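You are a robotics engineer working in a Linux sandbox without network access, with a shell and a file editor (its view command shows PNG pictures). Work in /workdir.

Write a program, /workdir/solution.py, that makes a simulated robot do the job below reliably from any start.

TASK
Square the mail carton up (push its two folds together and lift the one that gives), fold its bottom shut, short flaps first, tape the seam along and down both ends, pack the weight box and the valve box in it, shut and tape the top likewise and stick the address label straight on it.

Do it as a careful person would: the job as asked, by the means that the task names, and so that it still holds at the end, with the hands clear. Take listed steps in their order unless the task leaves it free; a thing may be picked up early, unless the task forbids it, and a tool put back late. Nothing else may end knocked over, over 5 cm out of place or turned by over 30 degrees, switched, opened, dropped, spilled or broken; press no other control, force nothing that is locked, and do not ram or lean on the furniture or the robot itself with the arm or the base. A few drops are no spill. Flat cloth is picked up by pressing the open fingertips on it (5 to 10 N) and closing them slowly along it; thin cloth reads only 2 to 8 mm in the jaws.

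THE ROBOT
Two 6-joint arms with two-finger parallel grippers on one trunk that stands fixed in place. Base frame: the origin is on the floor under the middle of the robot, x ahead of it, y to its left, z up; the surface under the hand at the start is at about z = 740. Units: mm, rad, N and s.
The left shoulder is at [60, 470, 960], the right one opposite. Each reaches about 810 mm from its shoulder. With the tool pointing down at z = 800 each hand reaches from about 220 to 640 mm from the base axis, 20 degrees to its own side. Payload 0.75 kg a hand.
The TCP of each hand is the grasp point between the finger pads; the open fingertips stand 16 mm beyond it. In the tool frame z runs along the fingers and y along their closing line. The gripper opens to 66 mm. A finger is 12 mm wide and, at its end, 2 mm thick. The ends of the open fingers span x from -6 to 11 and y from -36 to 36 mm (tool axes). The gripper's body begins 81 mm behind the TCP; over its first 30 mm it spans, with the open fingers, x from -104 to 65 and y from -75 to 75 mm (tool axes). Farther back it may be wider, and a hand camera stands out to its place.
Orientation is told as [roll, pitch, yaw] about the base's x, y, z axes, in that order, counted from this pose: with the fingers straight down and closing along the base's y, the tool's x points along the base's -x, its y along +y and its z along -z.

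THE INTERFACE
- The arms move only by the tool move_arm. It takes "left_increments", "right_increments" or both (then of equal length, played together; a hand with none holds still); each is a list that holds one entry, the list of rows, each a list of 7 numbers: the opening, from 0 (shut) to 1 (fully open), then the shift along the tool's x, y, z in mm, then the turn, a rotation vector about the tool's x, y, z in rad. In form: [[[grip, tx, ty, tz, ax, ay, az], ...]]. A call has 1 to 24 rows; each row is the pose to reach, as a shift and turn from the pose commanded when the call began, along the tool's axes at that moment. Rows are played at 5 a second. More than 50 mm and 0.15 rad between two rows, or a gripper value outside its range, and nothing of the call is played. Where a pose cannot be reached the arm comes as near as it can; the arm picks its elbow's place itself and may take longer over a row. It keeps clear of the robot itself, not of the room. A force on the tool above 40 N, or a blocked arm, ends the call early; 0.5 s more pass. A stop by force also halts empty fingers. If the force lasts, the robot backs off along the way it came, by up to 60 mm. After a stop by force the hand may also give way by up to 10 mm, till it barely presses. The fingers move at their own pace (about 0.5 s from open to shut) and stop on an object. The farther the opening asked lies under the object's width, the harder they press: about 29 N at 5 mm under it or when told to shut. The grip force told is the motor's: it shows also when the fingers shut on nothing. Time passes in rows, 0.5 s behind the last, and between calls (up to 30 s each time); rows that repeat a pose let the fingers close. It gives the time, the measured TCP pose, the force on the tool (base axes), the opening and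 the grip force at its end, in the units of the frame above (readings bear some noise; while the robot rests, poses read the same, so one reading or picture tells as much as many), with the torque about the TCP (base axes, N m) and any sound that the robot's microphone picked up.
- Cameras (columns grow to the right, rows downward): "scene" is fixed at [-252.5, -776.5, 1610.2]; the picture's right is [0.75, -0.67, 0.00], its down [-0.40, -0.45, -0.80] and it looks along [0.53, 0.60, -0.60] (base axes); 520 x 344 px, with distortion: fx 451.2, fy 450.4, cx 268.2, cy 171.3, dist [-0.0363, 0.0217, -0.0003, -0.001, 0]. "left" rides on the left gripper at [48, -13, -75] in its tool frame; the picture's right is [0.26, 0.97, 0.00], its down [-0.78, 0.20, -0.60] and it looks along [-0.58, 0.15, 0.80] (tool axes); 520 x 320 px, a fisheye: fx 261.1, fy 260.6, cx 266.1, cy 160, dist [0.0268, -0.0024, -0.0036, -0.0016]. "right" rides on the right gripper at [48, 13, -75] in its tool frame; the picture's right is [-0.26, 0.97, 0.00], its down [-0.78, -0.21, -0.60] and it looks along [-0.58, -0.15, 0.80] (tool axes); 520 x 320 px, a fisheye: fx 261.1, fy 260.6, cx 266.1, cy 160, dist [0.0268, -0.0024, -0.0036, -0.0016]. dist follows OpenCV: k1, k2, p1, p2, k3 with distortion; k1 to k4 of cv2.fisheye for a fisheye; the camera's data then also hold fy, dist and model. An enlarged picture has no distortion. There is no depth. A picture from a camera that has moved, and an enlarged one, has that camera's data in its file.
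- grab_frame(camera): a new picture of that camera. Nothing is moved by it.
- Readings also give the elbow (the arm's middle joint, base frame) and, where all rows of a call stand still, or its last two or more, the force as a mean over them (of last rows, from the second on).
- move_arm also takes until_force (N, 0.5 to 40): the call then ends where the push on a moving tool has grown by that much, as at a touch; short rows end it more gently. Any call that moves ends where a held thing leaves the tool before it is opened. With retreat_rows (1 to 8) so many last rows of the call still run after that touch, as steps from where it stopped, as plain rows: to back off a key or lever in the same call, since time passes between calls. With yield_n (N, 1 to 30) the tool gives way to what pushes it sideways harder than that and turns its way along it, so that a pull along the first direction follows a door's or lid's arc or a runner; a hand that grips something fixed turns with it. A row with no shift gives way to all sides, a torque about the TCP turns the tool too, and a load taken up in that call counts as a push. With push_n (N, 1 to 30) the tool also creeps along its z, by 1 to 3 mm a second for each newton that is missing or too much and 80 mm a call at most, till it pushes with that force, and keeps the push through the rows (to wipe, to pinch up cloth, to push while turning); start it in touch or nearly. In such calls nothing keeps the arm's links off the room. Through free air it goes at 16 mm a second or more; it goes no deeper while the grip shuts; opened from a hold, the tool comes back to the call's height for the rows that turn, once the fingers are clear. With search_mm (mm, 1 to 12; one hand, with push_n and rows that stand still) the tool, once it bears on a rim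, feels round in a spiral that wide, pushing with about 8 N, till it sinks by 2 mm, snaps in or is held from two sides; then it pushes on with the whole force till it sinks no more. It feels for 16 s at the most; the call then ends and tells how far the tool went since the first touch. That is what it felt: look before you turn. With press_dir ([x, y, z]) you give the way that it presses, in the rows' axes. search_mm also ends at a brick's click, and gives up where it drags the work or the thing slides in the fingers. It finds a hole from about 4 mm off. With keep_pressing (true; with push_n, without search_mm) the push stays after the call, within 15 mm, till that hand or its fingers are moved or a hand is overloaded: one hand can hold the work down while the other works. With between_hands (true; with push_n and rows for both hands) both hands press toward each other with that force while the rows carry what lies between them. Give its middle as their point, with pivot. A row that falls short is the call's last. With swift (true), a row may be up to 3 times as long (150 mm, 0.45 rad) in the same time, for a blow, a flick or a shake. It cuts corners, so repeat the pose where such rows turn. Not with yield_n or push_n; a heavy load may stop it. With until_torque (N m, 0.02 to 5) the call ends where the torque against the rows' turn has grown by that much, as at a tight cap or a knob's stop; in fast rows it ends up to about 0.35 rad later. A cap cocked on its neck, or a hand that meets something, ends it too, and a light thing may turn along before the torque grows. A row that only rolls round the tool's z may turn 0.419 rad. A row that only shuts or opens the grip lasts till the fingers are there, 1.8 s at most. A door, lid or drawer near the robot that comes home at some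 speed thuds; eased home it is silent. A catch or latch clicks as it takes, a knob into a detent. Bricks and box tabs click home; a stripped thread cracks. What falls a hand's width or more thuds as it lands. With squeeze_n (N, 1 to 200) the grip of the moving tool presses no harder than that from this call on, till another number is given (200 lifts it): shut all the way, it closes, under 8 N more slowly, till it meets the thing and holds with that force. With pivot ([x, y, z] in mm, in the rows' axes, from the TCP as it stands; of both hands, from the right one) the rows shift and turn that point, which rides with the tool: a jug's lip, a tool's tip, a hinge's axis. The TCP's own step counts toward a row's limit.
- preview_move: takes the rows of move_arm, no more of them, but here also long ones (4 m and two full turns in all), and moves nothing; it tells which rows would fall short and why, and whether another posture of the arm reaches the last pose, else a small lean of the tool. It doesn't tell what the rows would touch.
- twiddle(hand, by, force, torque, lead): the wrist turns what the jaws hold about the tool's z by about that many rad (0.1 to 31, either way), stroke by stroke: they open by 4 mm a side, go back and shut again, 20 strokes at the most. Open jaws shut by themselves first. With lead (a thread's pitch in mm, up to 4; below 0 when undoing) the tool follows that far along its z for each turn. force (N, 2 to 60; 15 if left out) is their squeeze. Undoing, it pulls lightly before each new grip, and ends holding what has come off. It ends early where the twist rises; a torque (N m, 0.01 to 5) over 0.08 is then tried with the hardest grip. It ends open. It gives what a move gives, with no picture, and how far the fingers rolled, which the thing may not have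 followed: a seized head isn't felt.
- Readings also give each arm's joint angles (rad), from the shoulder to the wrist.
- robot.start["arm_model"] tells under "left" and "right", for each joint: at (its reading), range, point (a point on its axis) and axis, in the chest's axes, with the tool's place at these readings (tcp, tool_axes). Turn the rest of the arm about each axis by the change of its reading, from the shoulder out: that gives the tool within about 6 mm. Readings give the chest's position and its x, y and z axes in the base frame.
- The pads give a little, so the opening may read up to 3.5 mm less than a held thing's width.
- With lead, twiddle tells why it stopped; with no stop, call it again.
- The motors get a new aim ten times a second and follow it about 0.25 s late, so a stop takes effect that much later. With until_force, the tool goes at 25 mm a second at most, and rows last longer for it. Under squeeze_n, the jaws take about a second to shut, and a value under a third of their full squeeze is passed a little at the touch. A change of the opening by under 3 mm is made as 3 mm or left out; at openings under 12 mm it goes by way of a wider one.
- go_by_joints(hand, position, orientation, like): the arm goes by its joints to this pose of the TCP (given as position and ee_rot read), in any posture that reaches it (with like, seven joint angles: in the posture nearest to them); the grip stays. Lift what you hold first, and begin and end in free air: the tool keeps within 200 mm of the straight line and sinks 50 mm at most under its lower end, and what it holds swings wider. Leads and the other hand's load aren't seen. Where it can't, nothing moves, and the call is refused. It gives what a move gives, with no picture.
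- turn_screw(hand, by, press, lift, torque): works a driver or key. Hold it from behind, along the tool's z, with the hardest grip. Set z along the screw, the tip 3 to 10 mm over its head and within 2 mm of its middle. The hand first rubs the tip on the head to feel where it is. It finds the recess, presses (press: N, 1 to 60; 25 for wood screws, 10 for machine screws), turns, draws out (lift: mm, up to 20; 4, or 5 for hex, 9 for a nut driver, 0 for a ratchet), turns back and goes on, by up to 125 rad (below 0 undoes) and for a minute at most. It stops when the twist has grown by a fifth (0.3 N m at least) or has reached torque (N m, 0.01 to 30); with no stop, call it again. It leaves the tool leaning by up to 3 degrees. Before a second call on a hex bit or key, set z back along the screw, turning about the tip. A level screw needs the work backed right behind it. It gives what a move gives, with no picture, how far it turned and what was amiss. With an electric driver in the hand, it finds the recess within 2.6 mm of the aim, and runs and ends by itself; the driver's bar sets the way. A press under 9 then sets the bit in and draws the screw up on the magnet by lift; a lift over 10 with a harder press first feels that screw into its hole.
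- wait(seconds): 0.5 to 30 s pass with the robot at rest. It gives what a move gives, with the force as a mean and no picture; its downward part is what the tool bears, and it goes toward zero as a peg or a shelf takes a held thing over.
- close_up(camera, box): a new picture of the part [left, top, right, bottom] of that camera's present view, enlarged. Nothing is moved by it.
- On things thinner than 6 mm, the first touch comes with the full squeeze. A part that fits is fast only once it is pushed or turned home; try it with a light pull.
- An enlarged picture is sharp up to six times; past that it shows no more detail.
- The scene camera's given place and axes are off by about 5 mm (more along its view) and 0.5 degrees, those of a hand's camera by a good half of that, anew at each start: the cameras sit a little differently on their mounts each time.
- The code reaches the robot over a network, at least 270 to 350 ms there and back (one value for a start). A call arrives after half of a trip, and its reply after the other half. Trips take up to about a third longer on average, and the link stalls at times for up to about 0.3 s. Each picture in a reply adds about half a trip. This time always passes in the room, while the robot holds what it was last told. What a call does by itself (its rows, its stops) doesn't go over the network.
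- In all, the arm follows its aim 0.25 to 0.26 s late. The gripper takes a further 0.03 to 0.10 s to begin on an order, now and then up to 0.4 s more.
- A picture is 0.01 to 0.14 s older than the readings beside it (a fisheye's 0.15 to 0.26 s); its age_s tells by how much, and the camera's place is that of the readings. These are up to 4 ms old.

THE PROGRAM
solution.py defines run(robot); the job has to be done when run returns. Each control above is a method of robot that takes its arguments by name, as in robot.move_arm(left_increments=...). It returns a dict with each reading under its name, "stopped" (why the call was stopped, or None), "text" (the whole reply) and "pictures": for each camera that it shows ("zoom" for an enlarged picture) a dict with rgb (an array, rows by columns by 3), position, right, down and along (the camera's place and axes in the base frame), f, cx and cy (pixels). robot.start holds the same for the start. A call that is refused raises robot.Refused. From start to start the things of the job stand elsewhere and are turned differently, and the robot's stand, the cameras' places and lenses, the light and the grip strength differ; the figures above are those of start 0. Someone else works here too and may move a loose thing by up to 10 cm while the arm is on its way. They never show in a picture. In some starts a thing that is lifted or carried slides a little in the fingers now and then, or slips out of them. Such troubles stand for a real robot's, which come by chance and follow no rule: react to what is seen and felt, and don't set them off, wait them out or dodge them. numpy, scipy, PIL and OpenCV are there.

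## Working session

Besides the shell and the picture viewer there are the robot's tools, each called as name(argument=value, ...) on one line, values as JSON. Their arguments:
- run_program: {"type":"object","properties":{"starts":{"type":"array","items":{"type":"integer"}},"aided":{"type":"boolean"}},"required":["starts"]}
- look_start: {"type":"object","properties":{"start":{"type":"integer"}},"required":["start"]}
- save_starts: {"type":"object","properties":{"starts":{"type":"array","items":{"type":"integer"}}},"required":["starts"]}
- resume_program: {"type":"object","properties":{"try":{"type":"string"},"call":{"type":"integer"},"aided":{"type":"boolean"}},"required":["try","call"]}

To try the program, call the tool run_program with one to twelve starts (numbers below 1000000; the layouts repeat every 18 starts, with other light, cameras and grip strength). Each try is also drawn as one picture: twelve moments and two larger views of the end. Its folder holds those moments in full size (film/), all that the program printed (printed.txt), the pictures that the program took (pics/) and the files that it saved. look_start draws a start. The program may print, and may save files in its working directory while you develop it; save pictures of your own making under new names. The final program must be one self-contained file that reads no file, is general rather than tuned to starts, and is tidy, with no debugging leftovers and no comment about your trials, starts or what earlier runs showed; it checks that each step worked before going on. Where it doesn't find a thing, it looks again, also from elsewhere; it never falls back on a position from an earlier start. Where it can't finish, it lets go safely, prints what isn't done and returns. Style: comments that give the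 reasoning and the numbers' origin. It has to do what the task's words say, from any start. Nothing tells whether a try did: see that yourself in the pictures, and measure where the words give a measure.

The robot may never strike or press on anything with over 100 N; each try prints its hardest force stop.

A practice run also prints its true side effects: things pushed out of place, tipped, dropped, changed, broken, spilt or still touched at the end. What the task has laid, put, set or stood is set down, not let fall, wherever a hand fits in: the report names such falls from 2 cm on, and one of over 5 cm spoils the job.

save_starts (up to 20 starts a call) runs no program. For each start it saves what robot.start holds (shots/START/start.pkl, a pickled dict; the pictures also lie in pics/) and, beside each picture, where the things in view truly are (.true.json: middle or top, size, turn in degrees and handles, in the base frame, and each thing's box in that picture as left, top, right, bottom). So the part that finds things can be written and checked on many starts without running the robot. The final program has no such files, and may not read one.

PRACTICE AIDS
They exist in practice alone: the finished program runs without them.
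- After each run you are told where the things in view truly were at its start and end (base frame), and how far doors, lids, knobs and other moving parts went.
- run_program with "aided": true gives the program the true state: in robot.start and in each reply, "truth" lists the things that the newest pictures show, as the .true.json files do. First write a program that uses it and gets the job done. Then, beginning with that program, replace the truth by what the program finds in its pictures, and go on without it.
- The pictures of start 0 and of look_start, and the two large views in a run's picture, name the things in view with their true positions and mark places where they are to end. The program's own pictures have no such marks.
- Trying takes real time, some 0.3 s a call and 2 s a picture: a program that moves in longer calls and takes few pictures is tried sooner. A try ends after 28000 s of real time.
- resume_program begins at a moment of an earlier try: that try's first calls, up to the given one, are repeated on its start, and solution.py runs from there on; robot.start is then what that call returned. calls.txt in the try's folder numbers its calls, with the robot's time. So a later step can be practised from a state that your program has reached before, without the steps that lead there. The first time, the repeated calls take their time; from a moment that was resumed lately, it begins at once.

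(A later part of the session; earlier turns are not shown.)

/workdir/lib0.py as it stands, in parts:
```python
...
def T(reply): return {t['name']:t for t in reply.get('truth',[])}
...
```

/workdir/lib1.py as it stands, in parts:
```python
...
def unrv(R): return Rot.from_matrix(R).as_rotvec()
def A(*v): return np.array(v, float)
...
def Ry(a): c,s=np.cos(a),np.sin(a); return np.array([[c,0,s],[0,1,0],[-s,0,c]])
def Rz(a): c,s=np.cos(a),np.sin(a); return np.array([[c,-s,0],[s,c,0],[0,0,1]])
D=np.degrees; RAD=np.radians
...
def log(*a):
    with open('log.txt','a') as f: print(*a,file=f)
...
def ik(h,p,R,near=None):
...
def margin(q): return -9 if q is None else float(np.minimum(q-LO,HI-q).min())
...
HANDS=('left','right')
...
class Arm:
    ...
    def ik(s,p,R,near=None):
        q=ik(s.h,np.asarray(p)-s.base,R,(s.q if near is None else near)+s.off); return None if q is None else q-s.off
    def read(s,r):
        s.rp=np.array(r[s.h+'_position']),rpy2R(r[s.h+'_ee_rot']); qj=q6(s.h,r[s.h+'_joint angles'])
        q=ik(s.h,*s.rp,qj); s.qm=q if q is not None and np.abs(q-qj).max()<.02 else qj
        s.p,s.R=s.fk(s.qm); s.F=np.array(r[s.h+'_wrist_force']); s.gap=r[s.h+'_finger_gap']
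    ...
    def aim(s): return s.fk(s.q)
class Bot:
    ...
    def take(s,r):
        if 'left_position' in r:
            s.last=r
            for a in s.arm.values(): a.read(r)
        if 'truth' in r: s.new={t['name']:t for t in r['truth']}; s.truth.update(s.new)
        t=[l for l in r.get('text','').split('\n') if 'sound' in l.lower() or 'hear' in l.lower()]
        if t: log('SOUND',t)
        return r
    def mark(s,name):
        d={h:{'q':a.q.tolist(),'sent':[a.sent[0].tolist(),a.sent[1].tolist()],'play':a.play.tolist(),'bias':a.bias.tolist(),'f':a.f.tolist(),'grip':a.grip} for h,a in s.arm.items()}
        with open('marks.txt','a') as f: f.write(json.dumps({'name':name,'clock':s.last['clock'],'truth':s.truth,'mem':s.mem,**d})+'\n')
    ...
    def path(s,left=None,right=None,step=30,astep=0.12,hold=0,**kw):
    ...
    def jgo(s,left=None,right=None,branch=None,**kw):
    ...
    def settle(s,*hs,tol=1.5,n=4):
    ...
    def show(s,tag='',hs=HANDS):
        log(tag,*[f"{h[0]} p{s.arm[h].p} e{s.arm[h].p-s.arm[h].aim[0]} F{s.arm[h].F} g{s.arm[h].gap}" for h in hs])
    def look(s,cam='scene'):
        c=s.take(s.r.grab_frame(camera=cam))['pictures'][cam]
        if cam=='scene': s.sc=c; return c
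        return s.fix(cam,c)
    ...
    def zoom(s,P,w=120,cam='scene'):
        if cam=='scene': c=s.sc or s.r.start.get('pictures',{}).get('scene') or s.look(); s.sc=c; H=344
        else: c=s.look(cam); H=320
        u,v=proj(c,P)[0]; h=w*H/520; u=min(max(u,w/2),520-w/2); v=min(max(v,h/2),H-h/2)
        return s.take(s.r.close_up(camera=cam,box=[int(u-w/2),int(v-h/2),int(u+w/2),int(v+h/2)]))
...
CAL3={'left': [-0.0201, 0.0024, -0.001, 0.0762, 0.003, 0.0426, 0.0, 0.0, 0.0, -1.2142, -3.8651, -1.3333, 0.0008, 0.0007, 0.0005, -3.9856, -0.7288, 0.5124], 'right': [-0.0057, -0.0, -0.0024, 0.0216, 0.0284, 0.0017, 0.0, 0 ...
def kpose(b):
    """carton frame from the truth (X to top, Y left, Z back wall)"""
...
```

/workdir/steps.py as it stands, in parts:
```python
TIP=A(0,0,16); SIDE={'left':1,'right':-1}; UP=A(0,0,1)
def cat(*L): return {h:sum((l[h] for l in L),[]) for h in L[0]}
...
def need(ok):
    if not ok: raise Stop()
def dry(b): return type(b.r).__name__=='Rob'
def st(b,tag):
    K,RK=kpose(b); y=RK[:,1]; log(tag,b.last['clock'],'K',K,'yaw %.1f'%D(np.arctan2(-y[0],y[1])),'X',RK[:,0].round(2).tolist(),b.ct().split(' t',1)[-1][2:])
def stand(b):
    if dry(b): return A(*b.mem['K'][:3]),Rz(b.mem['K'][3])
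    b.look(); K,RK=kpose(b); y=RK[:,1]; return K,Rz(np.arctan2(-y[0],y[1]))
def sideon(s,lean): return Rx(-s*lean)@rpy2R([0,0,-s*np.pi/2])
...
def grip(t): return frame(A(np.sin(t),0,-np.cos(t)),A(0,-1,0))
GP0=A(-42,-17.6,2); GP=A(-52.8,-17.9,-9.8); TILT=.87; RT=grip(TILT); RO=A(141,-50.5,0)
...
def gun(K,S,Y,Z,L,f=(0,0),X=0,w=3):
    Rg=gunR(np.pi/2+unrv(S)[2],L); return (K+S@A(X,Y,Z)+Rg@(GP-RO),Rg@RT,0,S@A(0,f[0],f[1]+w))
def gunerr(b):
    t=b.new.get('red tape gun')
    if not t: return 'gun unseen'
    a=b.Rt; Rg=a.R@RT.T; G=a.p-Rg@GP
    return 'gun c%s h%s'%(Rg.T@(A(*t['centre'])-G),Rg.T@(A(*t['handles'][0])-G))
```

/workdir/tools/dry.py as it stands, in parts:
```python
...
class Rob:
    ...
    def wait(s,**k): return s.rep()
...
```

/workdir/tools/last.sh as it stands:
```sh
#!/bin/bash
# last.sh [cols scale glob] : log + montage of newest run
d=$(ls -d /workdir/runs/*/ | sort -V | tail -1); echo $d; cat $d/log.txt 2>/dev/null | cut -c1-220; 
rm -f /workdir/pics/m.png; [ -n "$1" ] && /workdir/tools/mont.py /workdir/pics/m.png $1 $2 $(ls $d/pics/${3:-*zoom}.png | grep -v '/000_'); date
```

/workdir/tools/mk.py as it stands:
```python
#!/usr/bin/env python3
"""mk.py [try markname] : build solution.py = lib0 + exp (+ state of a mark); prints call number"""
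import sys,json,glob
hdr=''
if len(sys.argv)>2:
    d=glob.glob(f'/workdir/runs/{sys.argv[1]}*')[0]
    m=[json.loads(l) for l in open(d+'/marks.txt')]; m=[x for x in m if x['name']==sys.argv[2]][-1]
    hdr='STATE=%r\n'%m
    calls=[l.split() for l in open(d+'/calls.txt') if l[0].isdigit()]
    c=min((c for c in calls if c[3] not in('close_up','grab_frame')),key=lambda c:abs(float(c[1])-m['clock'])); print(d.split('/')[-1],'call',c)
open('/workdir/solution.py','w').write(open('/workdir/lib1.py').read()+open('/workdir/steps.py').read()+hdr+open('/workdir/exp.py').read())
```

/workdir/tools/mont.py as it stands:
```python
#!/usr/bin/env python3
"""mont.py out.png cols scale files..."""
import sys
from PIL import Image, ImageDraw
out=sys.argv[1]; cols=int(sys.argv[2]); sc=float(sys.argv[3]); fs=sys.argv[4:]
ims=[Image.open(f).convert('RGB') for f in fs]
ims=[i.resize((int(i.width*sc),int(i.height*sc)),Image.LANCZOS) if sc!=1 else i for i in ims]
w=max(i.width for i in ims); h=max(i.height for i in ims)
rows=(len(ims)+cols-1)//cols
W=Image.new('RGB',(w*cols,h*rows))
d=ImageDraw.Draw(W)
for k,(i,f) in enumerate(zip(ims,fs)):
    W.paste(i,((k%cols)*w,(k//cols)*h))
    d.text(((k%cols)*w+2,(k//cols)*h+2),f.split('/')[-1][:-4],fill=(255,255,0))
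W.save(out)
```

```bash
cd /workdir && tools/last.sh 3 0.8
```

```text
/workdir/runs/056_start3/
SOUND ['heard: rip']
0 K [0. 0. 0.] 34.1 ro [ -2.6 142.6  45.2] gun c[-0.6 -1.5 -0.8] h[-93.5 -19.4  -0.6] 21.7 [-4.3 -8.6 -5.1]
press 6 K [0. 0. 0.] 34.1 ro [ -1.  133.8  44. ] gun c[-0.2 -2.2 -0.5] h[-94.  -18.3  -1.1] 22.0 [11.7 22.  -0.9]
SOUND ['heard: rip']
press 9 K [0. 0. 0.] 34.1 ro [  0.  131.4  43.2] gun c[ 0.4 -3.8 -1. ] h[-93.3 -17.8  -1.1] 22.0 [ 2.9  8.  -6.1]
SOUND ['heard: rip']
down K [0. 0. 0.] 34.1 ro [ -0.2 131.2  19.9] gun c[ 0.9 -3.7 -0.8] h[-92.8 -17.3  -1. ] 22.0 [12.9 21.2 -2.2]
12 K [0. 0. 0.] 34.1 ro [ -0.3 128.1  20.3] gun c[ 1.4 -4.1 -0.5] h[-93.5 -16.2  -0.2] 22.4 [12.  22.7 -1.9]
down K [0. 0. 0.] 34.1 ro [  1.1 127.9   3.3] gun c[ 2.5 -5.1 -0.8] h[-92.4 -16.5  -1.3] 22.4 [ 7.4 16.6 -2.5]
L 1.12 K [0. 0. 0.] 34.1 ro [ -0.3 128.8   1.1] gun c[ 1.9 -4.4 -0.9] h[-93.1 -16.2  -0.3] 22.4 [-10.3 -15.7  -5.3]
roll K [0. 0. 0.] 34.1 ro [  0.8 128.5  24.5] gun c[ 1.4 -4.3 -0.6] h[-93.  -15.8  -0.8] 22.4 [ 0.2  3.6 -7.7]
roll K [0. 0. 0.] 34.1 ro [  1.5 128.8  -7.8] gun c[ 1.9 -4.6 -1.3] h[-92.3 -15.8  -0.3] 22.4 [12.3 22.2 -3.5]
far K [0. 0. 0.] 34.1 ro [  1.5 128.8  -7.8] gun c[ 1.9 -4.6 -1.3] h[-92.3 -15.8  -0.3] 22.4 [12.3 22.2 -3.5]
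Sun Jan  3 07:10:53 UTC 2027
```

View /workdir/pics/m.png

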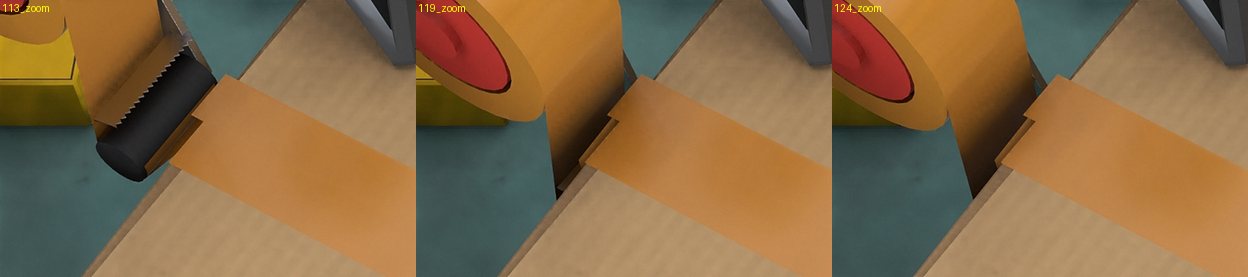

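```bash
cd /workdir
sed -n '/^def run/,$p' runs/050_start3/solution.py | cut -c1-220; cat tools/hand.py | head -40
```

```text
def run(robot):
    b=Bot(robot,CAL3); K,S=(A(382,-173,876),Rz(RAD(34))) if dry(b) else stand(b)
    b.truth.setdefault('red tape gun',{'centre':[364,-556,769],'yaw':10})
    g=lambda *a,**k:gun(K,S,*a,**k)
    def look(tag,Y,Z,w=130): b.zoom(K+S@A(0,Y,Z),w); st(b,tag); b.show(gunerr(b),['right'])
    try:
        getgun(b); need(dry(b) or b.Rt.gap>15); need(b.jgo(right=g(-220,60,0)[:3])); need(b.path(right=[g(-155,10,0)])); b.settle('right'); look('near',-130,90,260); b.mark('near')
        need(b.path(right=[g(-135.5,10,0),g(-135.5,10,0,(5,0))],step=5)); look('touch',-130,30)
        need(b.path(right=[g(-135.5,54.5,0,(5,0))],step=6)); look('up',-130,30)
        need(b.path(right=[g(-123.5-12*np.cos(a),54.5+12*np.sin(a),0,(5*np.cos(a),-8*np.sin(a))) for a in (.4,.8,1.2,1.57)]+[g(-90,66.5,0,(0,-8))],step=6)); look('corner',-110,40)
        need(b.path(right=[g(-20,66.5,0,(0,-8))],step=8)); look('top',-90,40,170); b.mark('top')
    except Stop: log('stop')
import numpy as np, itertools
def boxes(h,g):
    w=33*g; s=-13 if h=='left' else 13; B=[]
    for sg in (1,-1):
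        for z0,z1,x,t in ((16,-15,7,10),(-15,-50,14,24),(-50,-81,20,38)):
            B.append(('finger',[-x,min(sg*w,sg*(w+t)),z1],[x,max(sg*w,sg*(w+t)),z0]))
    B+=[('rail',[-25,-75,-111],[25,75,-81]),('housing',[-104,-22,-135],[-25,22,-85]),('cam',[25,s-9,-100],[62,s+9,-66]),('body',[-32,-32,-230],[32,32,-111])]
    return [(n,np.array(a,float),np.array(b,float)) for n,a,b in B]
def pts(a,b,d=10):
    ax=[np.linspace(a[i],b[i],max(2,int((b[i]-a[i])/d)+1)) for i in range(3)]
    P=np.array(list(itertools.product(*ax))); m=((P==a)|(P==b)).sum(1)>=1; return P[m]
def sd(P,a,b):
    d=np.maximum(a-P,P-b); return np.linalg.norm(np.maximum(d,0),axis=1)+np.minimum(d.max(1),0)
_c={}
def cloud(h,g):
    k=(h,round(g,1))
    if k not in _c: _c[k]=[(n,pts(a,b)) for n,a,b in boxes(h,k[1])]
    return _c[k]
def gap(l,r):
    """l,r=(p,R,g) -> (distance, names)"""
    best=(1e9,)
    for n,P in cloud('left',l[2]):
        Q=(l[0]+P@l[1].T-r[0])@r[1]
        for m,a,b in boxes('right',r[2]): best=min(best,(round(sd(Q,a,b).min()),n,m))
    return best
```

```bash
cd /workdir && cat >> steps.py <<'E'
def putgun(b):
    G=A(*b.mem['gun'][:3]); Rg=Rz(b.mem['gun'][3])
    at=lambda z,g,t=0:(G+Rg@(GP0+A(0,0,z)),Rg@grip(t),g)
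    need(b.jgo(right=at(190,0,.7)))
    for w in ([at(160,0,.7),at(100,0,.5)],[at(60,0,.25)],[at(25,0)],[at(0,0)]):
        need(b.path(right=w,step=8,astep=.06)); b.look(); t=b.new.get('red tape gun',{}); log('put',t.get('centre'),t.get('yaw'),t.get('tilt'),b.Rt.p-b.Rt.aim[0],b.Rt.gap)
    need(b.path(right=[at(0,.9)],hold=3)); need(b.path(right=[at(140,.9)],step=15)); b.look(); t=b.new.get('red tape gun',{}); log('put',t.get('centre'),t.get('yaw'),t.get('tilt'))
def side(K,S,up,F=0,X=66,Y=60):
    R=S@Ry(.55)@sideon(1,.5); return (K+S@A(X,Y,56.5+up)-R@TIP,R,0,A(0,0,-F))
E
cat > exp.py <<'E'
def run(robot):
    b=Bot(robot,CAL3); K,S=(A(382,-173,876),Rz(RAD(34))) if dry(b) else stand(b)
    g=lambda *a,**k:gun(K,S,*a,**k)
    try:
        need(b.path(right=[g(135.5,47,1,(-10,0)),g(135.5,0,1,(-10,0))],step=5)); log('down')
        need(b.path(right=[g(135.5,0,.75,(-7,0)),g(138.5,0,.62,(-7,0))],step=5,astep=.06)); log('cut')
        need(b.path(right=[g(155,5,.6),g(155,40,.4),g(150,110,.2)],step=10))
        need(b.path(left=[side(K,S,0),side(K,S,60)],right=[g(100,130,0),g(-150,130,0)]))
        R=S@sideon(1,.6)
        need(b.path(left=[(K+S@A(0,240,150),R,1),(K+S@A(0,240,60),R,1)])); b.zoom(K+S@A(0,123,20),260,'left'); b.mark('taped')
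        need(b.path(left=[(K+S@A(0,240,150),R,1)])); putgun(b); b.mark('gunback')
    except Stop: log('stop')
E
tools/mk.py 055 over && tools/dry.py
```

```text
055_start3 call ['80', '231.1', 's', 'move_arm']
dry ok: 22 calls 42 s
```

resume_program(try="055_start3", call=80, aided=true)

```text
start 3: the program ran to its end; ended at 279 s after 22 calls; force stops 0; side effects: none; picture: runs/057_start3/film.png
truly, at the start (base frame, mm): mail carton middle [390.0, -115.0, 742.0], turned -90.0 degrees; weight box middle [420.0, 183.0, 758.0], turned -107.0 degrees; mail carton inside top [345.0, -115.0, 828.0], turned -90.0 degrees; valve box middle [277.0, 147.0, 760.0], turned 64.0 degrees; address label middle [515.0, 130.0, 815.0], turned -90.0 degrees; mail carton left bottom flap middle [300.0, -80.0, 749.0], turned to 0.0 degrees (shut 90.0, open 0.0); label feeder middle [541.0, 130.0, 777.0], turned -90.0 degrees; mail carton front bottom flap middle [296.0, -115.0, 742.0], turned to 0.0 degrees (shut 90.0, open 0.0); mail carton left wall middle [390.0, -80.0, 749.0], turned to 2.0 degrees (shut 90.0, open 0.0); mail carton back bottom flap middle [296.0, -285.0, 752.0], turned to 0.0 degrees (shut 90.0, open 0.0); mail carton left top flap middle [480.0, -80.0, 749.0], turned to 0.0 degrees (shut 90.0, open 0.0); mail carton back wall middle [390.0, -285.0, 752.0], turned to 178.0 degrees (shut 90.0, open 0.0); mail carton front top flap middle [484.0, -115.0, 742.0], turned to 0.0 degrees (shut 90.0, open 0.0); mail carton back top flap middle [484.0, -285.0, 752.0], turned to 0.0 degrees (shut 90.0, open 0.0)
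truly, at the end (base frame, mm): mail carton middle [312.0, -223.0, 876.0], turned -57.0 degrees; weight box middle [420.0, 183.0, 758.0], turned -107.0 degrees; mail carton inside top [384.0, -176.0, 921.0], turned -57.0 degrees; valve box middle [277.0, 147.0, 760.0], turned 64.0 degrees; address label middle [515.0, 130.0, 815.0], turned -90.0 degrees; red tape gun middle [365.0, -555.0, 769.0], turned 10.0 degrees; mail carton left wall middle [315.0, -71.0, 876.0], turned to 92.1 degrees (shut 90.0, open 0.0); mail carton left bottom flap middle [340.0, -106.0, 920.0], turned to 94.3 degrees (shut 90.0, open 0.0); mail carton back bottom flap middle [417.0, -146.0, 927.0], turned to 90.4 degrees (shut 90.0, open 0.0); mail carton left top flap middle [315.0, -71.0, 787.0], turned to -0.0 degrees (shut 90.0, open 0.0); mail carton front bottom flap middle [348.0, -200.0, 927.0], turned to 90.3 degrees (shut 90.0, open 0.0); mail carton back wall middle [453.0, -122.0, 876.0], turned to 87.9 degrees (shut 90.0, open 0.0); mail carton right wall middle [450.0, -275.0, 876.0], turned to 92.1 degrees (shut 90.0, open 0.0); mail carton right bottom flap middle [424.0, -240.0, 920.0], turned to 94.4 degrees (shut 90.0, open 0.0); mail carton back top flap middle [453.0, -123.0, 783.0], turned to 0.8 degrees (shut 90.0, open 0.0); mail carton right top flap middle [450.0, -275.0, 787.0], turned to 0.0 degrees (shut 90.0, open 0.0)
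truly, parts that move: mail carton left bottom flap turns from 90 (shut) to 0 (open) degrees: 0 at the start, 0 to 94.3 on the way, 94.3 at the end; mail carton front bottom flap turns from 90 (shut) to 0 (open) degrees: 0 at the start, 0 to 90.3 on the way, 90.3 at the end; mail carton left wall turns from 90 (shut) to 0 (open) degrees: 2 at the start, 2 to 92.1 on the way, 92.1 at the end; mail carton back bottom flap turns from 90 (shut) to 0 (open) degrees: 0 at the start, 0 to 90.4 on the way, 90.4 at the end; mail carton left top flap turns from 90 (shut) to 0 (open) degrees: 0 at the start, 0 to 0 on the way, -0 at the end; mail carton back wall turns from 90 (shut) to 0 (open) degrees: 178 at the start, 87.9 to 178 on the way, 87.9 at the end; mail carton front top flap turns from 90 (shut) to 0 (open) degrees: 0 at the start, 0 to 1.9 on the way, 1.6 at the end; mail carton back top flap turns from 90 (shut) to 0 (open) degrees: 0 at the start, 0 to 0.8 on the way, 0.8 at the end
```

```bash
cd /workdir && tools/last.sh 2 1 '1*[me]' | cut -c1-200; ls runs/057*/pics | tail -30 | tr '\n' ' '
```

```text
/workdir/runs/057_start3/
SOUND ['heard: rip']
down
cut
SOUND ['heard: snap']
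put [372.0, -553.0, 856.0] 10.0 22 [-1.8  2.5 -1.1] 21.7
put [370.0, -555.0, 818.0] 9.0 20 [-0.9  0.5  1. ] 22.0
put [367.0, -554.0, 790.0] 9.0 8 [-0.9  1.4  1.8] 22.0
put [365.0, -554.0, 771.0] 9.0 1 [-0.5  2.1  2.1] 22.0
put [365.0, -555.0, 769.0] 10.0 0
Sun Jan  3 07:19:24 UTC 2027
112_scene.json 112_scene.png 119_left.json 119_left.png 120_zoom.json 120_zoom.png 126_scene.json 126_scene.png 128_scene.json 128_scene.png 130_scene.json 130_scene.png 132_scene.json 132_scene.png 135_scene.json 135_scene.png 
```

```bash
cd /workdir && python3 -c "
from PIL import Image
import numpy as np
a=np.array(Image.open('runs/057_start3/pics/120_zoom.png').convert('RGB')).astype(float)
Image.fromarray(np.clip(255*(a/255)**.6,0,255).astype('uint8')).rotate(180).save('pics/m.png')"; cat runs/057_start3/calls.txt | sed -n '80,90p'
```

```text
80 231.1 s move_arm
81 231.4 s grab_frame
82 235.1 s move_arm
83 239.0 s move_arm
84 243.5 s move_arm
85 247.0 s move_arm
86 249.8 s move_arm
87 250.2 s grab_frame
88 250.8 s close_up
89 252.6 s move_arm
90 258.4 s move_arm
```

View /workdir/pics/m.png

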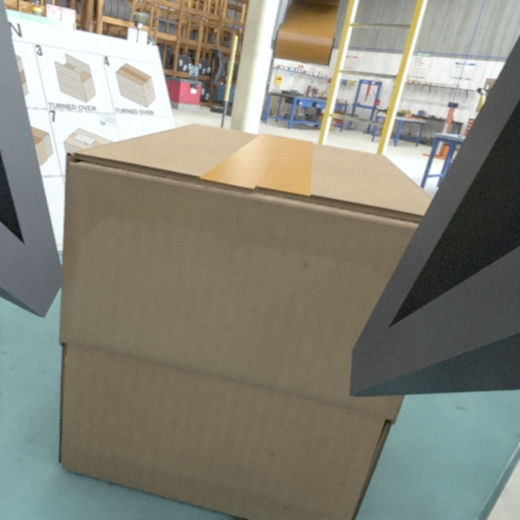

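```bash
cd /workdir
cat > exp.py <<'E'
def run(robot):
    b=Bot(robot,CAL3); K,S=(A(382,-173,876),Rz(RAD(34))) if dry(b) else stand(b)
    g=lambda *a,**k:gun(K,S,*a,**k)
    def look(tag): log(tag,'ro',S.T@(b.Rt.p-b.Rt.R@RT.T@(GP-RO)-K),gunerr(b),b.Rt.gap)
    try:
        log('begin')
        need(b.path(right=[g(135.5,49,1,(-10,0))],step=5)); look('press')
        for Z in (35,20,5,-10): need(b.path(right=[g(135.5,Z,1,(-10,0))],step=5)); look('down')
        need(b.path(right=[g(135.5,-10,.75,(-7,0)),g(138.5,-10,.62,(-7,0))],step=5,astep=.06)); look('cut')
        need(b.path(right=[g(155,-5,.6)],step=10)); look('off')
        need(b.path(right=[g(155,40,.4),g(150,110,.2)],step=10))
        need(b.path(left=[side(K,S,0),side(K,S,60)],right=[g(100,130,0),g(-150,130,0)]))
        R=S@sideon(1,.6)
        need(b.path(left=[(K+S@A(0,240,150),R,1),(K+S@A(0,240,60),R,1)])); b.zoom(K+S@A(0,123,20),260,'left'); b.mark('taped')
        need(b.path(left=[(K+S@A(0,240,150),R,1)])); putgun(b); b.mark('gunback')
    except Stop: log('stop')
E
tools/mk.py 055 over && tools/dry.py; cat > tools/hp.sh <<'E'
#!/bin/bash
# hp.sh : newest zoom of newest run, brightened and turned upright
d=$(ls -d /workdir/runs/*/ | sort -V | tail -1); f=$(ls $d/pics/*zoom.png | tail -1)
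python3 -c "
from PIL import Image
import numpy as np
a=np.array(Image.open('$f').convert('RGB')).astype(float)
Image.fromarray(np.clip(255*(a/255)**.6,0,255).astype('uint8')).rotate(180).save('/workdir/pics/m.png')"
E
chmod +x tools/hp.sh
```

```text
055_start3 call ['80', '231.1', 's', 'move_arm']
dry ok: 27 calls 47 s
```

resume_program(try="055_start3", call=80, aided=true)

```text
start 3: the program ran to its end; ended at 283 s after 27 calls; force stops 0; side effects: none; picture: runs/058_start3/film.png
truly, at the start (base frame, mm): mail carton middle [390.0, -115.0, 742.0], turned -90.0 degrees; weight box middle [420.0, 183.0, 758.0], turned -107.0 degrees; mail carton inside top [345.0, -115.0, 828.0], turned -90.0 degrees; valve box middle [277.0, 147.0, 760.0], turned 64.0 degrees; address label middle [515.0, 130.0, 815.0], turned -90.0 degrees; mail carton left bottom flap middle [300.0, -80.0, 749.0], turned to 0.0 degrees (shut 90.0, open 0.0); label feeder middle [541.0, 130.0, 777.0], turned -90.0 degrees; mail carton front bottom flap middle [296.0, -115.0, 742.0], turned to 0.0 degrees (shut 90.0, open 0.0); mail carton left wall middle [390.0, -80.0, 749.0], turned to 2.0 degrees (shut 90.0, open 0.0); mail carton back bottom flap middle [296.0, -285.0, 752.0], turned to 0.0 degrees (shut 90.0, open 0.0); mail carton left top flap middle [480.0, -80.0, 749.0], turned to 0.0 degrees (shut 90.0, open 0.0); mail carton back wall middle [390.0, -285.0, 752.0], turned to 178.0 degrees (shut 90.0, open 0.0); mail carton front top flap middle [484.0, -115.0, 742.0], turned to 0.0 degrees (shut 90.0, open 0.0); mail carton back top flap middle [484.0, -285.0, 752.0], turned to 0.0 degrees (shut 90.0, open 0.0)
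truly, at the end (base frame, mm): mail carton middle [312.0, -224.0, 876.0], turned -57.0 degrees; weight box middle [420.0, 183.0, 758.0], turned -107.0 degrees; mail carton inside top [384.0, -176.0, 921.0], turned -57.0 degrees; valve box middle [277.0, 147.0, 760.0], turned 64.0 degrees; address label middle [515.0, 130.0, 815.0], turned -90.0 degrees; red tape gun middle [365.0, -556.0, 769.0], turned 9.0 degrees; mail carton left wall middle [315.0, -71.0, 876.0], turned to 92.1 degrees (shut 90.0, open 0.0); mail carton left bottom flap middle [340.0, -106.0, 920.0], turned to 94.3 degrees (shut 90.0, open 0.0); mail carton back bottom flap middle [417.0, -146.0, 927.0], turned to 90.4 degrees (shut 90.0, open 0.0); mail carton front bottom flap middle [348.0, -200.0, 927.0], turned to 90.3 degrees (shut 90.0, open 0.0); mail carton left top flap middle [315.0, -71.0, 787.0], turned to -0.0 degrees (shut 90.0, open 0.0); mail carton back wall middle [453.0, -123.0, 876.0], turned to 87.9 degrees (shut 90.0, open 0.0); mail carton right wall middle [450.0, -275.0, 876.0], turned to 92.1 degrees (shut 90.0, open 0.0); mail carton right bottom flap middle [425.0, -240.0, 920.0], turned to 94.4 degrees (shut 90.0, open 0.0); mail carton back top flap middle [453.0, -123.0, 783.0], turned to 0.8 degrees (shut 90.0, open 0.0); mail carton right top flap middle [450.0, -275.0, 787.0], turned to 0.0 degrees (shut 90.0, open 0.0)
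truly, parts that move: mail carton left bottom flap turns from 90 (shut) to 0 (open) degrees: 0 at the start, 0 to 94.3 on the way, 94.3 at the end; mail carton front bottom flap turns from 90 (shut) to 0 (open) degrees: 0 at the start, 0 to 90.3 on the way, 90.3 at the end; mail carton left wall turns from 90 (shut) to 0 (open) degrees: 2 at the start, 2 to 92.1 on the way, 92.1 at the end; mail carton back bottom flap turns from 90 (shut) to 0 (open) degrees: 0 at the start, 0 to 90.4 on the way, 90.4 at the end; mail carton left top flap turns from 90 (shut) to 0 (open) degrees: 0 at the start, 0 to 0 on the way, -0 at the end; mail carton back wall turns from 90 (shut) to 0 (open) degrees: 178 at the start, 87.9 to 178 on the way, 87.9 at the end; mail carton front top flap turns from 90 (shut) to 0 (open) degrees: 0 at the start, 0 to 1.9 on the way, 1.6 at the end; mail carton back top flap turns from 90 (shut) to 0 (open) degrees: 0 at the start, 0 to 0.8 on the way, 0.8 at the end
```

```bash
cd /workdir && tools/last.sh; tools/hp.sh
```

```text
/workdir/runs/058_start3/
SOUND ['heard: rip']
begin
press ro [ -0.2 130.4  46.1] gun c[ 0.5 -3.8 -0.4] h[-93.4 -16.9  -1.1] 22.0
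SOUND ['heard: rip']
down ro [  1.  129.5  31.3] gun c[ 0.7 -4.2 -0.6] h[-93.7 -16.7  -1.3] 22.0
SOUND ['heard: rip']
down ro [  0.8 129.5  15.7] gun c[ 1.6 -3.9 -0.3] h[-92.8 -16.3  -0.8] 22.0
down ro [ -0.1 129.2   4.1] gun c[ 0.8 -4.3 -0.6] h[-93.5 -17.1  -0.7] 22.0
down ro [  0.1 129.2 -14.5] gun c[ 0.9 -3.4 -1.2] h[-93.4 -16.2  -1.5] 22.0
cut ro [ -1.7 139.8  -9.2] gun c[ 1.1 -4.1 -0.9] h[-92.5 -15.8  -0.5] 22.0
off ro [ -6.3 158.6  -6.5] gun c[ 1.8 -3.4 -0.7] h[-92.4 -15.9  -0.7] 22.0
SOUND ['heard: snap']
put [371.0, -553.0, 857.0] 9.0 22 [-2.7  1.7 -1. ] 21.7
put [370.0, -555.0, 818.0] 9.0 20 [-0.7 -0.1  0.9] 22.0
put [367.0, -554.0, 790.0] 9.0 8 [-0.6  1.6  0.5] 22.0
put [365.0, -555.0, 771.0] 9.0 1 [-1.   1.7  1.5] 22.0
put [365.0, -556.0, 769.0] 9.0 0
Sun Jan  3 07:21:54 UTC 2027
```

View /workdir/pics/m.png

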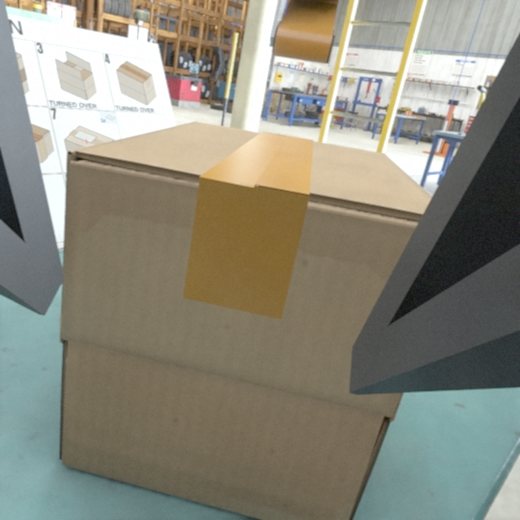

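```bash
cd /workdir
cat >> steps.py <<'E'
def clamp(K,RK,d,tau=0,psi=(0,0),at=A(15,0,0),g=.9,F=0):
    o={}
    for (h,s),ps in zip(SIDE.items(),psi):
        z=A(0,-s,0); x=Ry(ps)@A(-1,0,0); R=RK@np.column_stack([x,np.cross(z,x),z])@Ry(tau)
        o[h]=[(K+RK@(at+A(0,s*(123.5+d),0))-R@A(-6*np.clip(tau*8,-1,1),0,16),R,g,RK@z*F)]
    return o
E
cat > /tmp/t.py <<'E'
exec(open('/workdir/lib1.py').read()); exec(open('/workdir/steps.py').read())
for K0,yaw,K1,yaw1 in (((382,-173),34,(382,-173),34),((382,-173),34,(400,-160),20)):
 for sg in (-1,1):
  for h in HANDS:
   for ps in (-.6,-.3,0,.3,.6):
    for br in (0,1):
     q=None; m=9; Q=[]
     for t in np.linspace(0,1,25):
        ph=np.pi*t; RK=Rz(RAD(yaw+(yaw1-yaw)*t))@Ry(np.pi/2+sg*ph); zg=740+max(122*np.cos(ph)+88*np.sin(ph),-70*np.cos(ph)+88*np.sin(ph))+25*min(1,np.sin(ph)*4)
        K=A(*(A(*K0)*(1-t)+A(*K1)*t),zg)-RK@A(15,0,0)
        p,R=clamp(K,RK,0,np.interp(t,(0,.3,.6,1),(-.3,0,0,.6)),(ps,ps))[h][0][:2]
        q2=ik(h,p,R)[br] if q is None and ik(h,p,R) else ik(h,p,R,q)
        if q2 is None or (q is not None and np.abs(q2-q).max()>1): m=-9; break
        q=q2; m=min(m,margin(q)); Q.append(q)
     if m>.05: print(yaw1,sg,h,ps,br,'%.2f'%m,D(Q[0])[3:],D(Q[12])[3:],D(Q[-1])[3:])
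E
python3 /tmp/t.py
```

```text
34 -1 left -0.6 1 0.42 [ -38.7  -47.  -123.2] [-15.3 -65.7 -49.2] [-70.4 -39.3  82. ]
34 -1 left -0.3 1 0.42 [ -31.1  -42.4 -144.3] [-15.3 -65.7 -66.4] [-60.6 -27.7  61.6]
34 -1 left 0 1 0.12 [ -20.5  -40.  -168.1] [-15.3 -65.7 -83.6] [-33.6 -19.3  24.8]
34 -1 right -0.3 0 0.17 [59.6 98.7 25.2] [ 66.9 113.2 -64.4] [  53.8   79.6 -157.8]
34 -1 right 0 0 0.17 [ 56.5 102.4  43.7] [ 66.9 113.2 -47.2] [  46.3   87.2 -137.3]
34 -1 right 0.3 0 0.11 [ 54.6 107.3  62. ] [ 66.9 113.2 -30. ] [  41.7   97.5 -118.7]
34 1 left -0.6 0 0.18 [141.3  47.   56.8] [164.7  65.7 -49.2] [109.6  39.3 -98. ]
34 1 left -0.3 0 0.16 [148.9  42.4  35.7] [164.7  65.7 -66.4] [ 119.4   27.7 -118.4]
34 1 left 0 0 0.11 [159.5  40.   11.9] [164.7  65.7 -83.6] [ 146.4   19.3 -155.2]
34 1 left 0.3 1 0.14 [ -8.8 -40.5 167.1] [-15.3 -65.7  79.2] [  8.1 -20.3 -26.4]
34 1 left 0.6 1 0.42 [  1.4 -44.  143.6] [-15.3 -65.7  62. ] [ 31.8 -30.2 -59.5]
20 -1 left -0.6 1 0.43 [ -38.7  -47.  -123.2] [  1.  -66.1 -56. ] [-28.5 -30.2  57.3]
20 -1 left -0.3 1 0.43 [ -31.1  -42.4 -144.3] [  1.  -66.1 -73.2] [ -4.  -20.6  23.4]
20 -1 left 0 1 0.12 [ -20.5  -40.  -168.1] [  1.  -66.1 -90.4] [ 36.9 -20.1 -26.9]
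20 -1 right -0.3 0 0.23 [59.6 98.7 25.2] [ 69.4 107.7 -68.2] [  64.    68.4 -160.4]
20 -1 right 0 0 0.23 [ 56.5 102.4  43.7] [ 69.4 107.7 -51. ] [  54.6   75.4 -138. ]
20 -1 right 0.3 0 0.23 [ 54.6 107.3  62. ] [ 69.4 107.7 -33.8] [  48.7   85.3 -118.5]
20 -1 right 0.6 0 0.21 [ 54.1 112.7  80.1] [ 69.4 107.7 -16.6] [  46.1   96.5 -100.9]
20 1 left 0.3 1 0.14 [ -8.8 -40.5 167.1] [  1.  -66.1  72.4] [ 62.6 -28.7 -62.4]
20 1 left 0.6 1 0.43 [  1.4 -44.  143.6] [  1.  -66.1  55.2] [ 72.1 -40.2 -82.4]
```

```bash
cd /workdir && cat >> steps.py <<'E'
def turnover(b,P,yaw):
    K,S=stand(b); y0=unrv(S)[2]; ps=(-.3,0); at=A(15,0,0)
    def pose(t,up=0,d=0,F=8):
        ph=np.pi*t; RK=Rz(y0+(yaw-y0)*t)@Ry(np.pi/2-ph); zg=740+max(121*np.cos(ph)+88*np.sin(ph),-70*np.cos(ph)+88*np.sin(ph))+up
        return clamp(A(*(K[:2]*(1-t)+A(*P)*t),zg)-RK@at,RK,d,np.interp(t,(0,.3,.6,1),(-.3,0,0,.6)),ps,at,F=F)
    w=pose(0,70,45,0); need(b.jgo(**{h:w[h][0][:3] for h in w})); log(D(b.L.q),D(b.Rt.q))
    need(b.path(**pose(0,0,14,0),step=20)); b.settle()
    need(b.path(**cat(pose(0,0,0,0),pose(0)),step=5))
    need(b.path(**pose(0,25),step=8)); b.look(); st(b,'lifted'); b.show()
    for ts in np.linspace(0,1,25)[1:].reshape(4,6): need(b.path(**cat(*[pose(t,25) for t in ts]))); b.zoom(K,260); st(b,ts[-1]); b.show()
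    need(b.path(**pose(1),step=6)); b.look(); st(b,'down')
    need(b.path(**cat(pose(1,0,0,0),pose(1,0,20,0),pose(1,120,60,0)),step=10)); b.look(); st(b,'released'); b.mem['K']=[*P,795,yaw]
E
cat > exp.py <<'E'
def run(robot):
    b=Bot(robot,CAL3); b.mem['K']=[382,-173,876,RAD(34)]
    try:
        turnover(b,(390,-170),RAD(30)); b.mark('upright')
    except Stop: log('stop')
E
tools/mk.py 058 gunback && tools/dry.py; head -1 /tmp/dry/log.txt
```

```text
058_start3 call ['106', '282.6', 's', 'move_arm']
dry ok: 23 calls 37 s
[ -72.6   20.3  120.4  -40.8  -39.1 -141.4] [ -1.2  46.6  70.2  55.3 109.7  51.2]
```

resume_program(try="058_start3", call=106, aided=true)

```text
start 3: the program ran to its end; ended at 319 s after 20 calls; force stops 1, the hardest at 40 N; side effects: mo carton right is still touched; mo carton left top is still touched; picture: runs/059_start3/film.png
truly, at the start (base frame, mm): mail carton middle [390.0, -115.0, 742.0], turned -90.0 degrees; weight box middle [420.0, 183.0, 758.0], turned -107.0 degrees; mail carton inside top [345.0, -115.0, 828.0], turned -90.0 degrees; valve box middle [277.0, 147.0, 760.0], turned 64.0 degrees; address label middle [515.0, 130.0, 815.0], turned -90.0 degrees; mail carton left bottom flap middle [300.0, -80.0, 749.0], turned to 0.0 degrees (shut 90.0, open 0.0); label feeder middle [541.0, 130.0, 777.0], turned -90.0 degrees; mail carton front bottom flap middle [296.0, -115.0, 742.0], turned to 0.0 degrees (shut 90.0, open 0.0); mail carton left wall middle [390.0, -80.0, 749.0], turned to 2.0 degrees (shut 90.0, open 0.0); mail carton back bottom flap middle [296.0, -285.0, 752.0], turned to 0.0 degrees (shut 90.0, open 0.0); mail carton left top flap middle [480.0, -80.0, 749.0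], turned to 0.0 degrees (shut 90.0, open 0.0); mail carton back wall middle [390.0, -285.0, 752.0], turned to 178.0 degrees (shut 90.0, open 0.0); mail carton front top flap middle [484.0, -115.0, 742.0], turned to 0.0 degrees (shut 90.0, open 0.0); mail carton back top flap middle [484.0, -285.0, 752.0], turned to 0.0 degrees (shut 90.0, open 0.0)
truly, at the end (base frame, mm): mail carton middle [471.0, -127.0, 792.0], turned -57.0 degrees; weight box middle [420.0, 183.0, 758.0], turned -107.0 degrees; mail carton inside top [398.0, -174.0, 748.0], turned -57.0 degrees; valve box middle [277.0, 147.0, 760.0], turned 64.0 degrees; address label middle [515.0, 130.0, 815.0], turned -90.0 degrees; mail carton left top flap middle [331.0, -71.0, 882.0], turned to 2.1 degrees (shut 90.0, open 0.0); mail carton right top flap middle [462.0, -273.0, 882.0], turned to 1.5 degrees (shut 90.0, open 0.0); mail carton right wall middle [462.0, -274.0, 792.0], turned to 92.1 degrees (shut 90.0, open 0.0); mail carton left wall middle [330.0, -69.0, 792.0], turned to 92.1 degrees (shut 90.0, open 0.0); mail carton right bottom flap middle [440.0, -237.0, 746.0], turned to 90.5 degrees (shut 90.0, open 0.0); mail carton left bottom flap middle [352.0, -106.0, 747.0], turned to 91.7 degrees (shut 90.0, open 0.0); mail carton back top flap middle [322.0, -216.0, 886.0], turned to 0.6 degrees (shut 90.0, open 0.0); mail carton back wall middle [322.0, -216.0, 792.0], turned to 87.9 degrees (shut 90.0, open 0.0); mail carton front top flap middle [470.0, -127.0, 886.0], turned to 1.1 degrees (shut 90.0, open 0.0); mail carton back bottom flap middle [358.0, -192.0, 742.0], turned to 90.3 degrees (shut 90.0, open 0.0); mail carton front bottom flap middle [435.0, -150.0, 742.0], turned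 to 90.3 degrees (shut 90.0, open 0.0)
truly, parts that move: mail carton left bottom flap turns from 90 (shut) to 0 (open) degrees: 0 at the start, 0 to 94.3 on the way, 91.7 at the end; mail carton front bottom flap turns from 90 (shut) to 0 (open) degrees: 0 at the start, 0 to 90.3 on the way, 90.3 at the end; mail carton left wall turns from 90 (shut) to 0 (open) degrees: 2 at the start, 2 to 92.1 on the way, 92.1 at the end; mail carton back bottom flap turns from 90 (shut) to 0 (open) degrees: 0 at the start, 0 to 90.4 on the way, 90.3 at the end; mail carton left top flap turns from 90 (shut) to 0 (open) degrees: 0 at the start, 0 to 4.1 on the way, 2.1 at the end; mail carton back wall turns from 90 (shut) to 0 (open) degrees: 178 at the start, 87.9 to 178 on the way, 87.9 at the end; mail carton front top flap turns from 90 (shut) to 0 (open) degrees: 0 at the start, 0 to 1.9 on the way, 1.1 at the end; mail carton back top flap turns from 90 (shut) to 0 (open) degrees: 0 at the start, 0 to 0.8 on the way, 0.6 at the end
```

```bash
cd /workdir && tools/last.sh 2 .9
```

```text
/workdir/runs/059_start3/
[ -72.6   20.3  120.3  -41.1  -39.2 -141.3] [ -1.2  46.8  69.9  55.3 109.8  51.3]
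lifted 300.9 K [ 383.9 -174.5  899. ] yaw 32.8 X [0.01, -0.01, -1.0]  bb:90 bt:1 bw:88 Fb:90 Ft:1 lb:94 lt:-0 lw:92 rb:94 rt:0 rw:92
 l p[306.5 -56.3 884.1] e[ 2.7  0.2 -0.9] F[-3.   1.6 -7.1] g59.8 r p[ 461.  -293.3  884.3] e[-0.2 -3.9 -0.7] F[ 16.8 -10.2  -4.8] g60.2
0.25 304.9 K [ 373.3 -180.8  926.5] yaw 31.9 X [0.6, 0.38, -0.71]  bb:90 bt:1 bw:88 Fb:90 Ft:1 lb:94 lt:-0 lw:92 rb:94 rt:0 rw:92
 l p[309.1 -55.9 916.1] e[-0.2 -1.3  4. ] F[-4.4  6.1  3.5] g59.8 r p[ 460.7 -290.9  909.8] e[-0.7 -2.3 -1.9] F[ -5.7 -10.2   1.8] g59.8
0.5 308.7 K [ 367.9 -184.8  853. ] yaw 31.1 X [0.86, 0.52, 0.0] bb:90 bt:1 bw:88 Fb:90 Ft:1 lb:93 lt:-0 lw:92 rb:93 rt:0 rw:92
 l p[309.5 -56.7 855.8] e[-2.7 -3.4  2.8] F[-10.9  17.6   6.6] g59.8 r p[ 460.5 -291.5  851.2] e[ 0.3 -1.7 -1.8] F[ -1.8 -11.4   2.8] g60.2
0.75 312.8 K [ 371.6 -181.2  858.4] yaw 30.3 X [0.62, 0.33, 0.72]  bb:90 bt:1 bw:88 Fb:90 Ft:1 lb:93 lt:-0 lw:92 rb:91 rt:0 rw:92
 l p[312.3 -54.6 878.7] e[-2.5 -3.6  3.9] F[-3.4  3.4 -6.5] g59.8 r p[ 459.7 -291.9  873.6] e[ 0.6 -0.  -1.6] F[ 5.5 -7.7 -5. ] g60.2
1.0 317.0 K [ 394.7 -169.5  792.3] yaw 32.1 X [0.0, -0.0, 1.0]  bb:90 bt:1 bw:88 Fb:90 Ft:1 lb:92 lt:4 lw:92 rb:90 rt:2 rw:92
 l p[318.4 -54.9 853.4] e[-0.5 -5.6 14.5] F[-11.6  23.   12.2] g59.1 r p[ 460.4 -290.2  847.8] e[0.4 1.2 8.8] F[ 15.3 -10.8   2.3] g59.8
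STOPPED 319.2 stopped in row 4 (left hand): the force on the tool passed its limit at 40 N (the readings are from after the stop); the commanded pose is now the measured one
stop
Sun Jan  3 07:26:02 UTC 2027
```

View /workdir/pics/m.png

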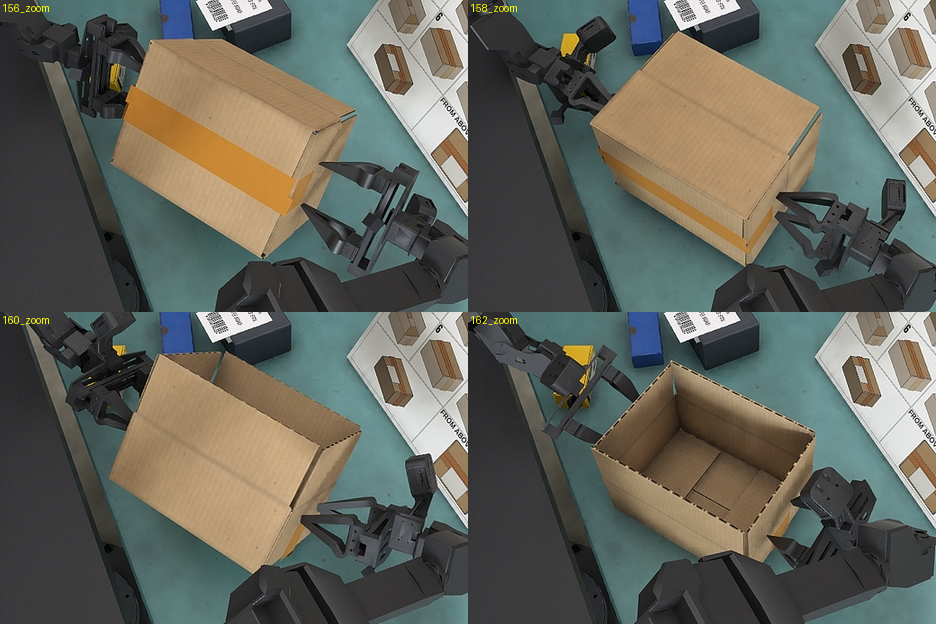

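```bash
cd /workdir
cat > exp.py <<'E'
def run(robot):
    b=Bot(robot,CAL3); b.mem['K']=[382,-173,876,RAD(34)]
    try:
        first=1
        for tau in (-.8,-.55,-.3,0,.15):
            K,S=stand(b); RK=S@Ry(np.pi/2); pose=lambda up,d,F:clamp(K+A(0,0,up),RK,d,tau,(-.3,0),A(-10,0,0),F=F)
            if first: w=pose(70,45,0); need(b.jgo(**{h:w[h][0][:3] for h in w})); first=0
            need(b.path(**pose(0,12,0),step=20)); b.settle()
            need(b.path(**cat(pose(0,0,0),pose(0,0,8)),step=5)); z0=A(b.L.p[2],b.Rt.p[2])
            need(b.path(**pose(18,0,8),step=8)); b.look(); k1=kpose(b)[0][2]-876; z1=A(b.L.p[2],b.Rt.p[2])-z0
            b.take(robot.wait(seconds=4)); b.look(); log(tau,'hands',z1,'K %.1f'%k1,'later',A(b.L.p[2],b.Rt.p[2])-z0,'K %.1f'%(kpose(b)[0][2]-876))
            need(b.path(**cat(pose(0,0,8),pose(0,0,0),pose(0,12,0)),step=8))
    except Stop: log('stop')
E
tools/mk.py 058 gunback && tools/dry.py
```

```text
058_start3 call ['106', '282.6', 's', 'move_arm']
dry ok: 58 calls 68 s
```

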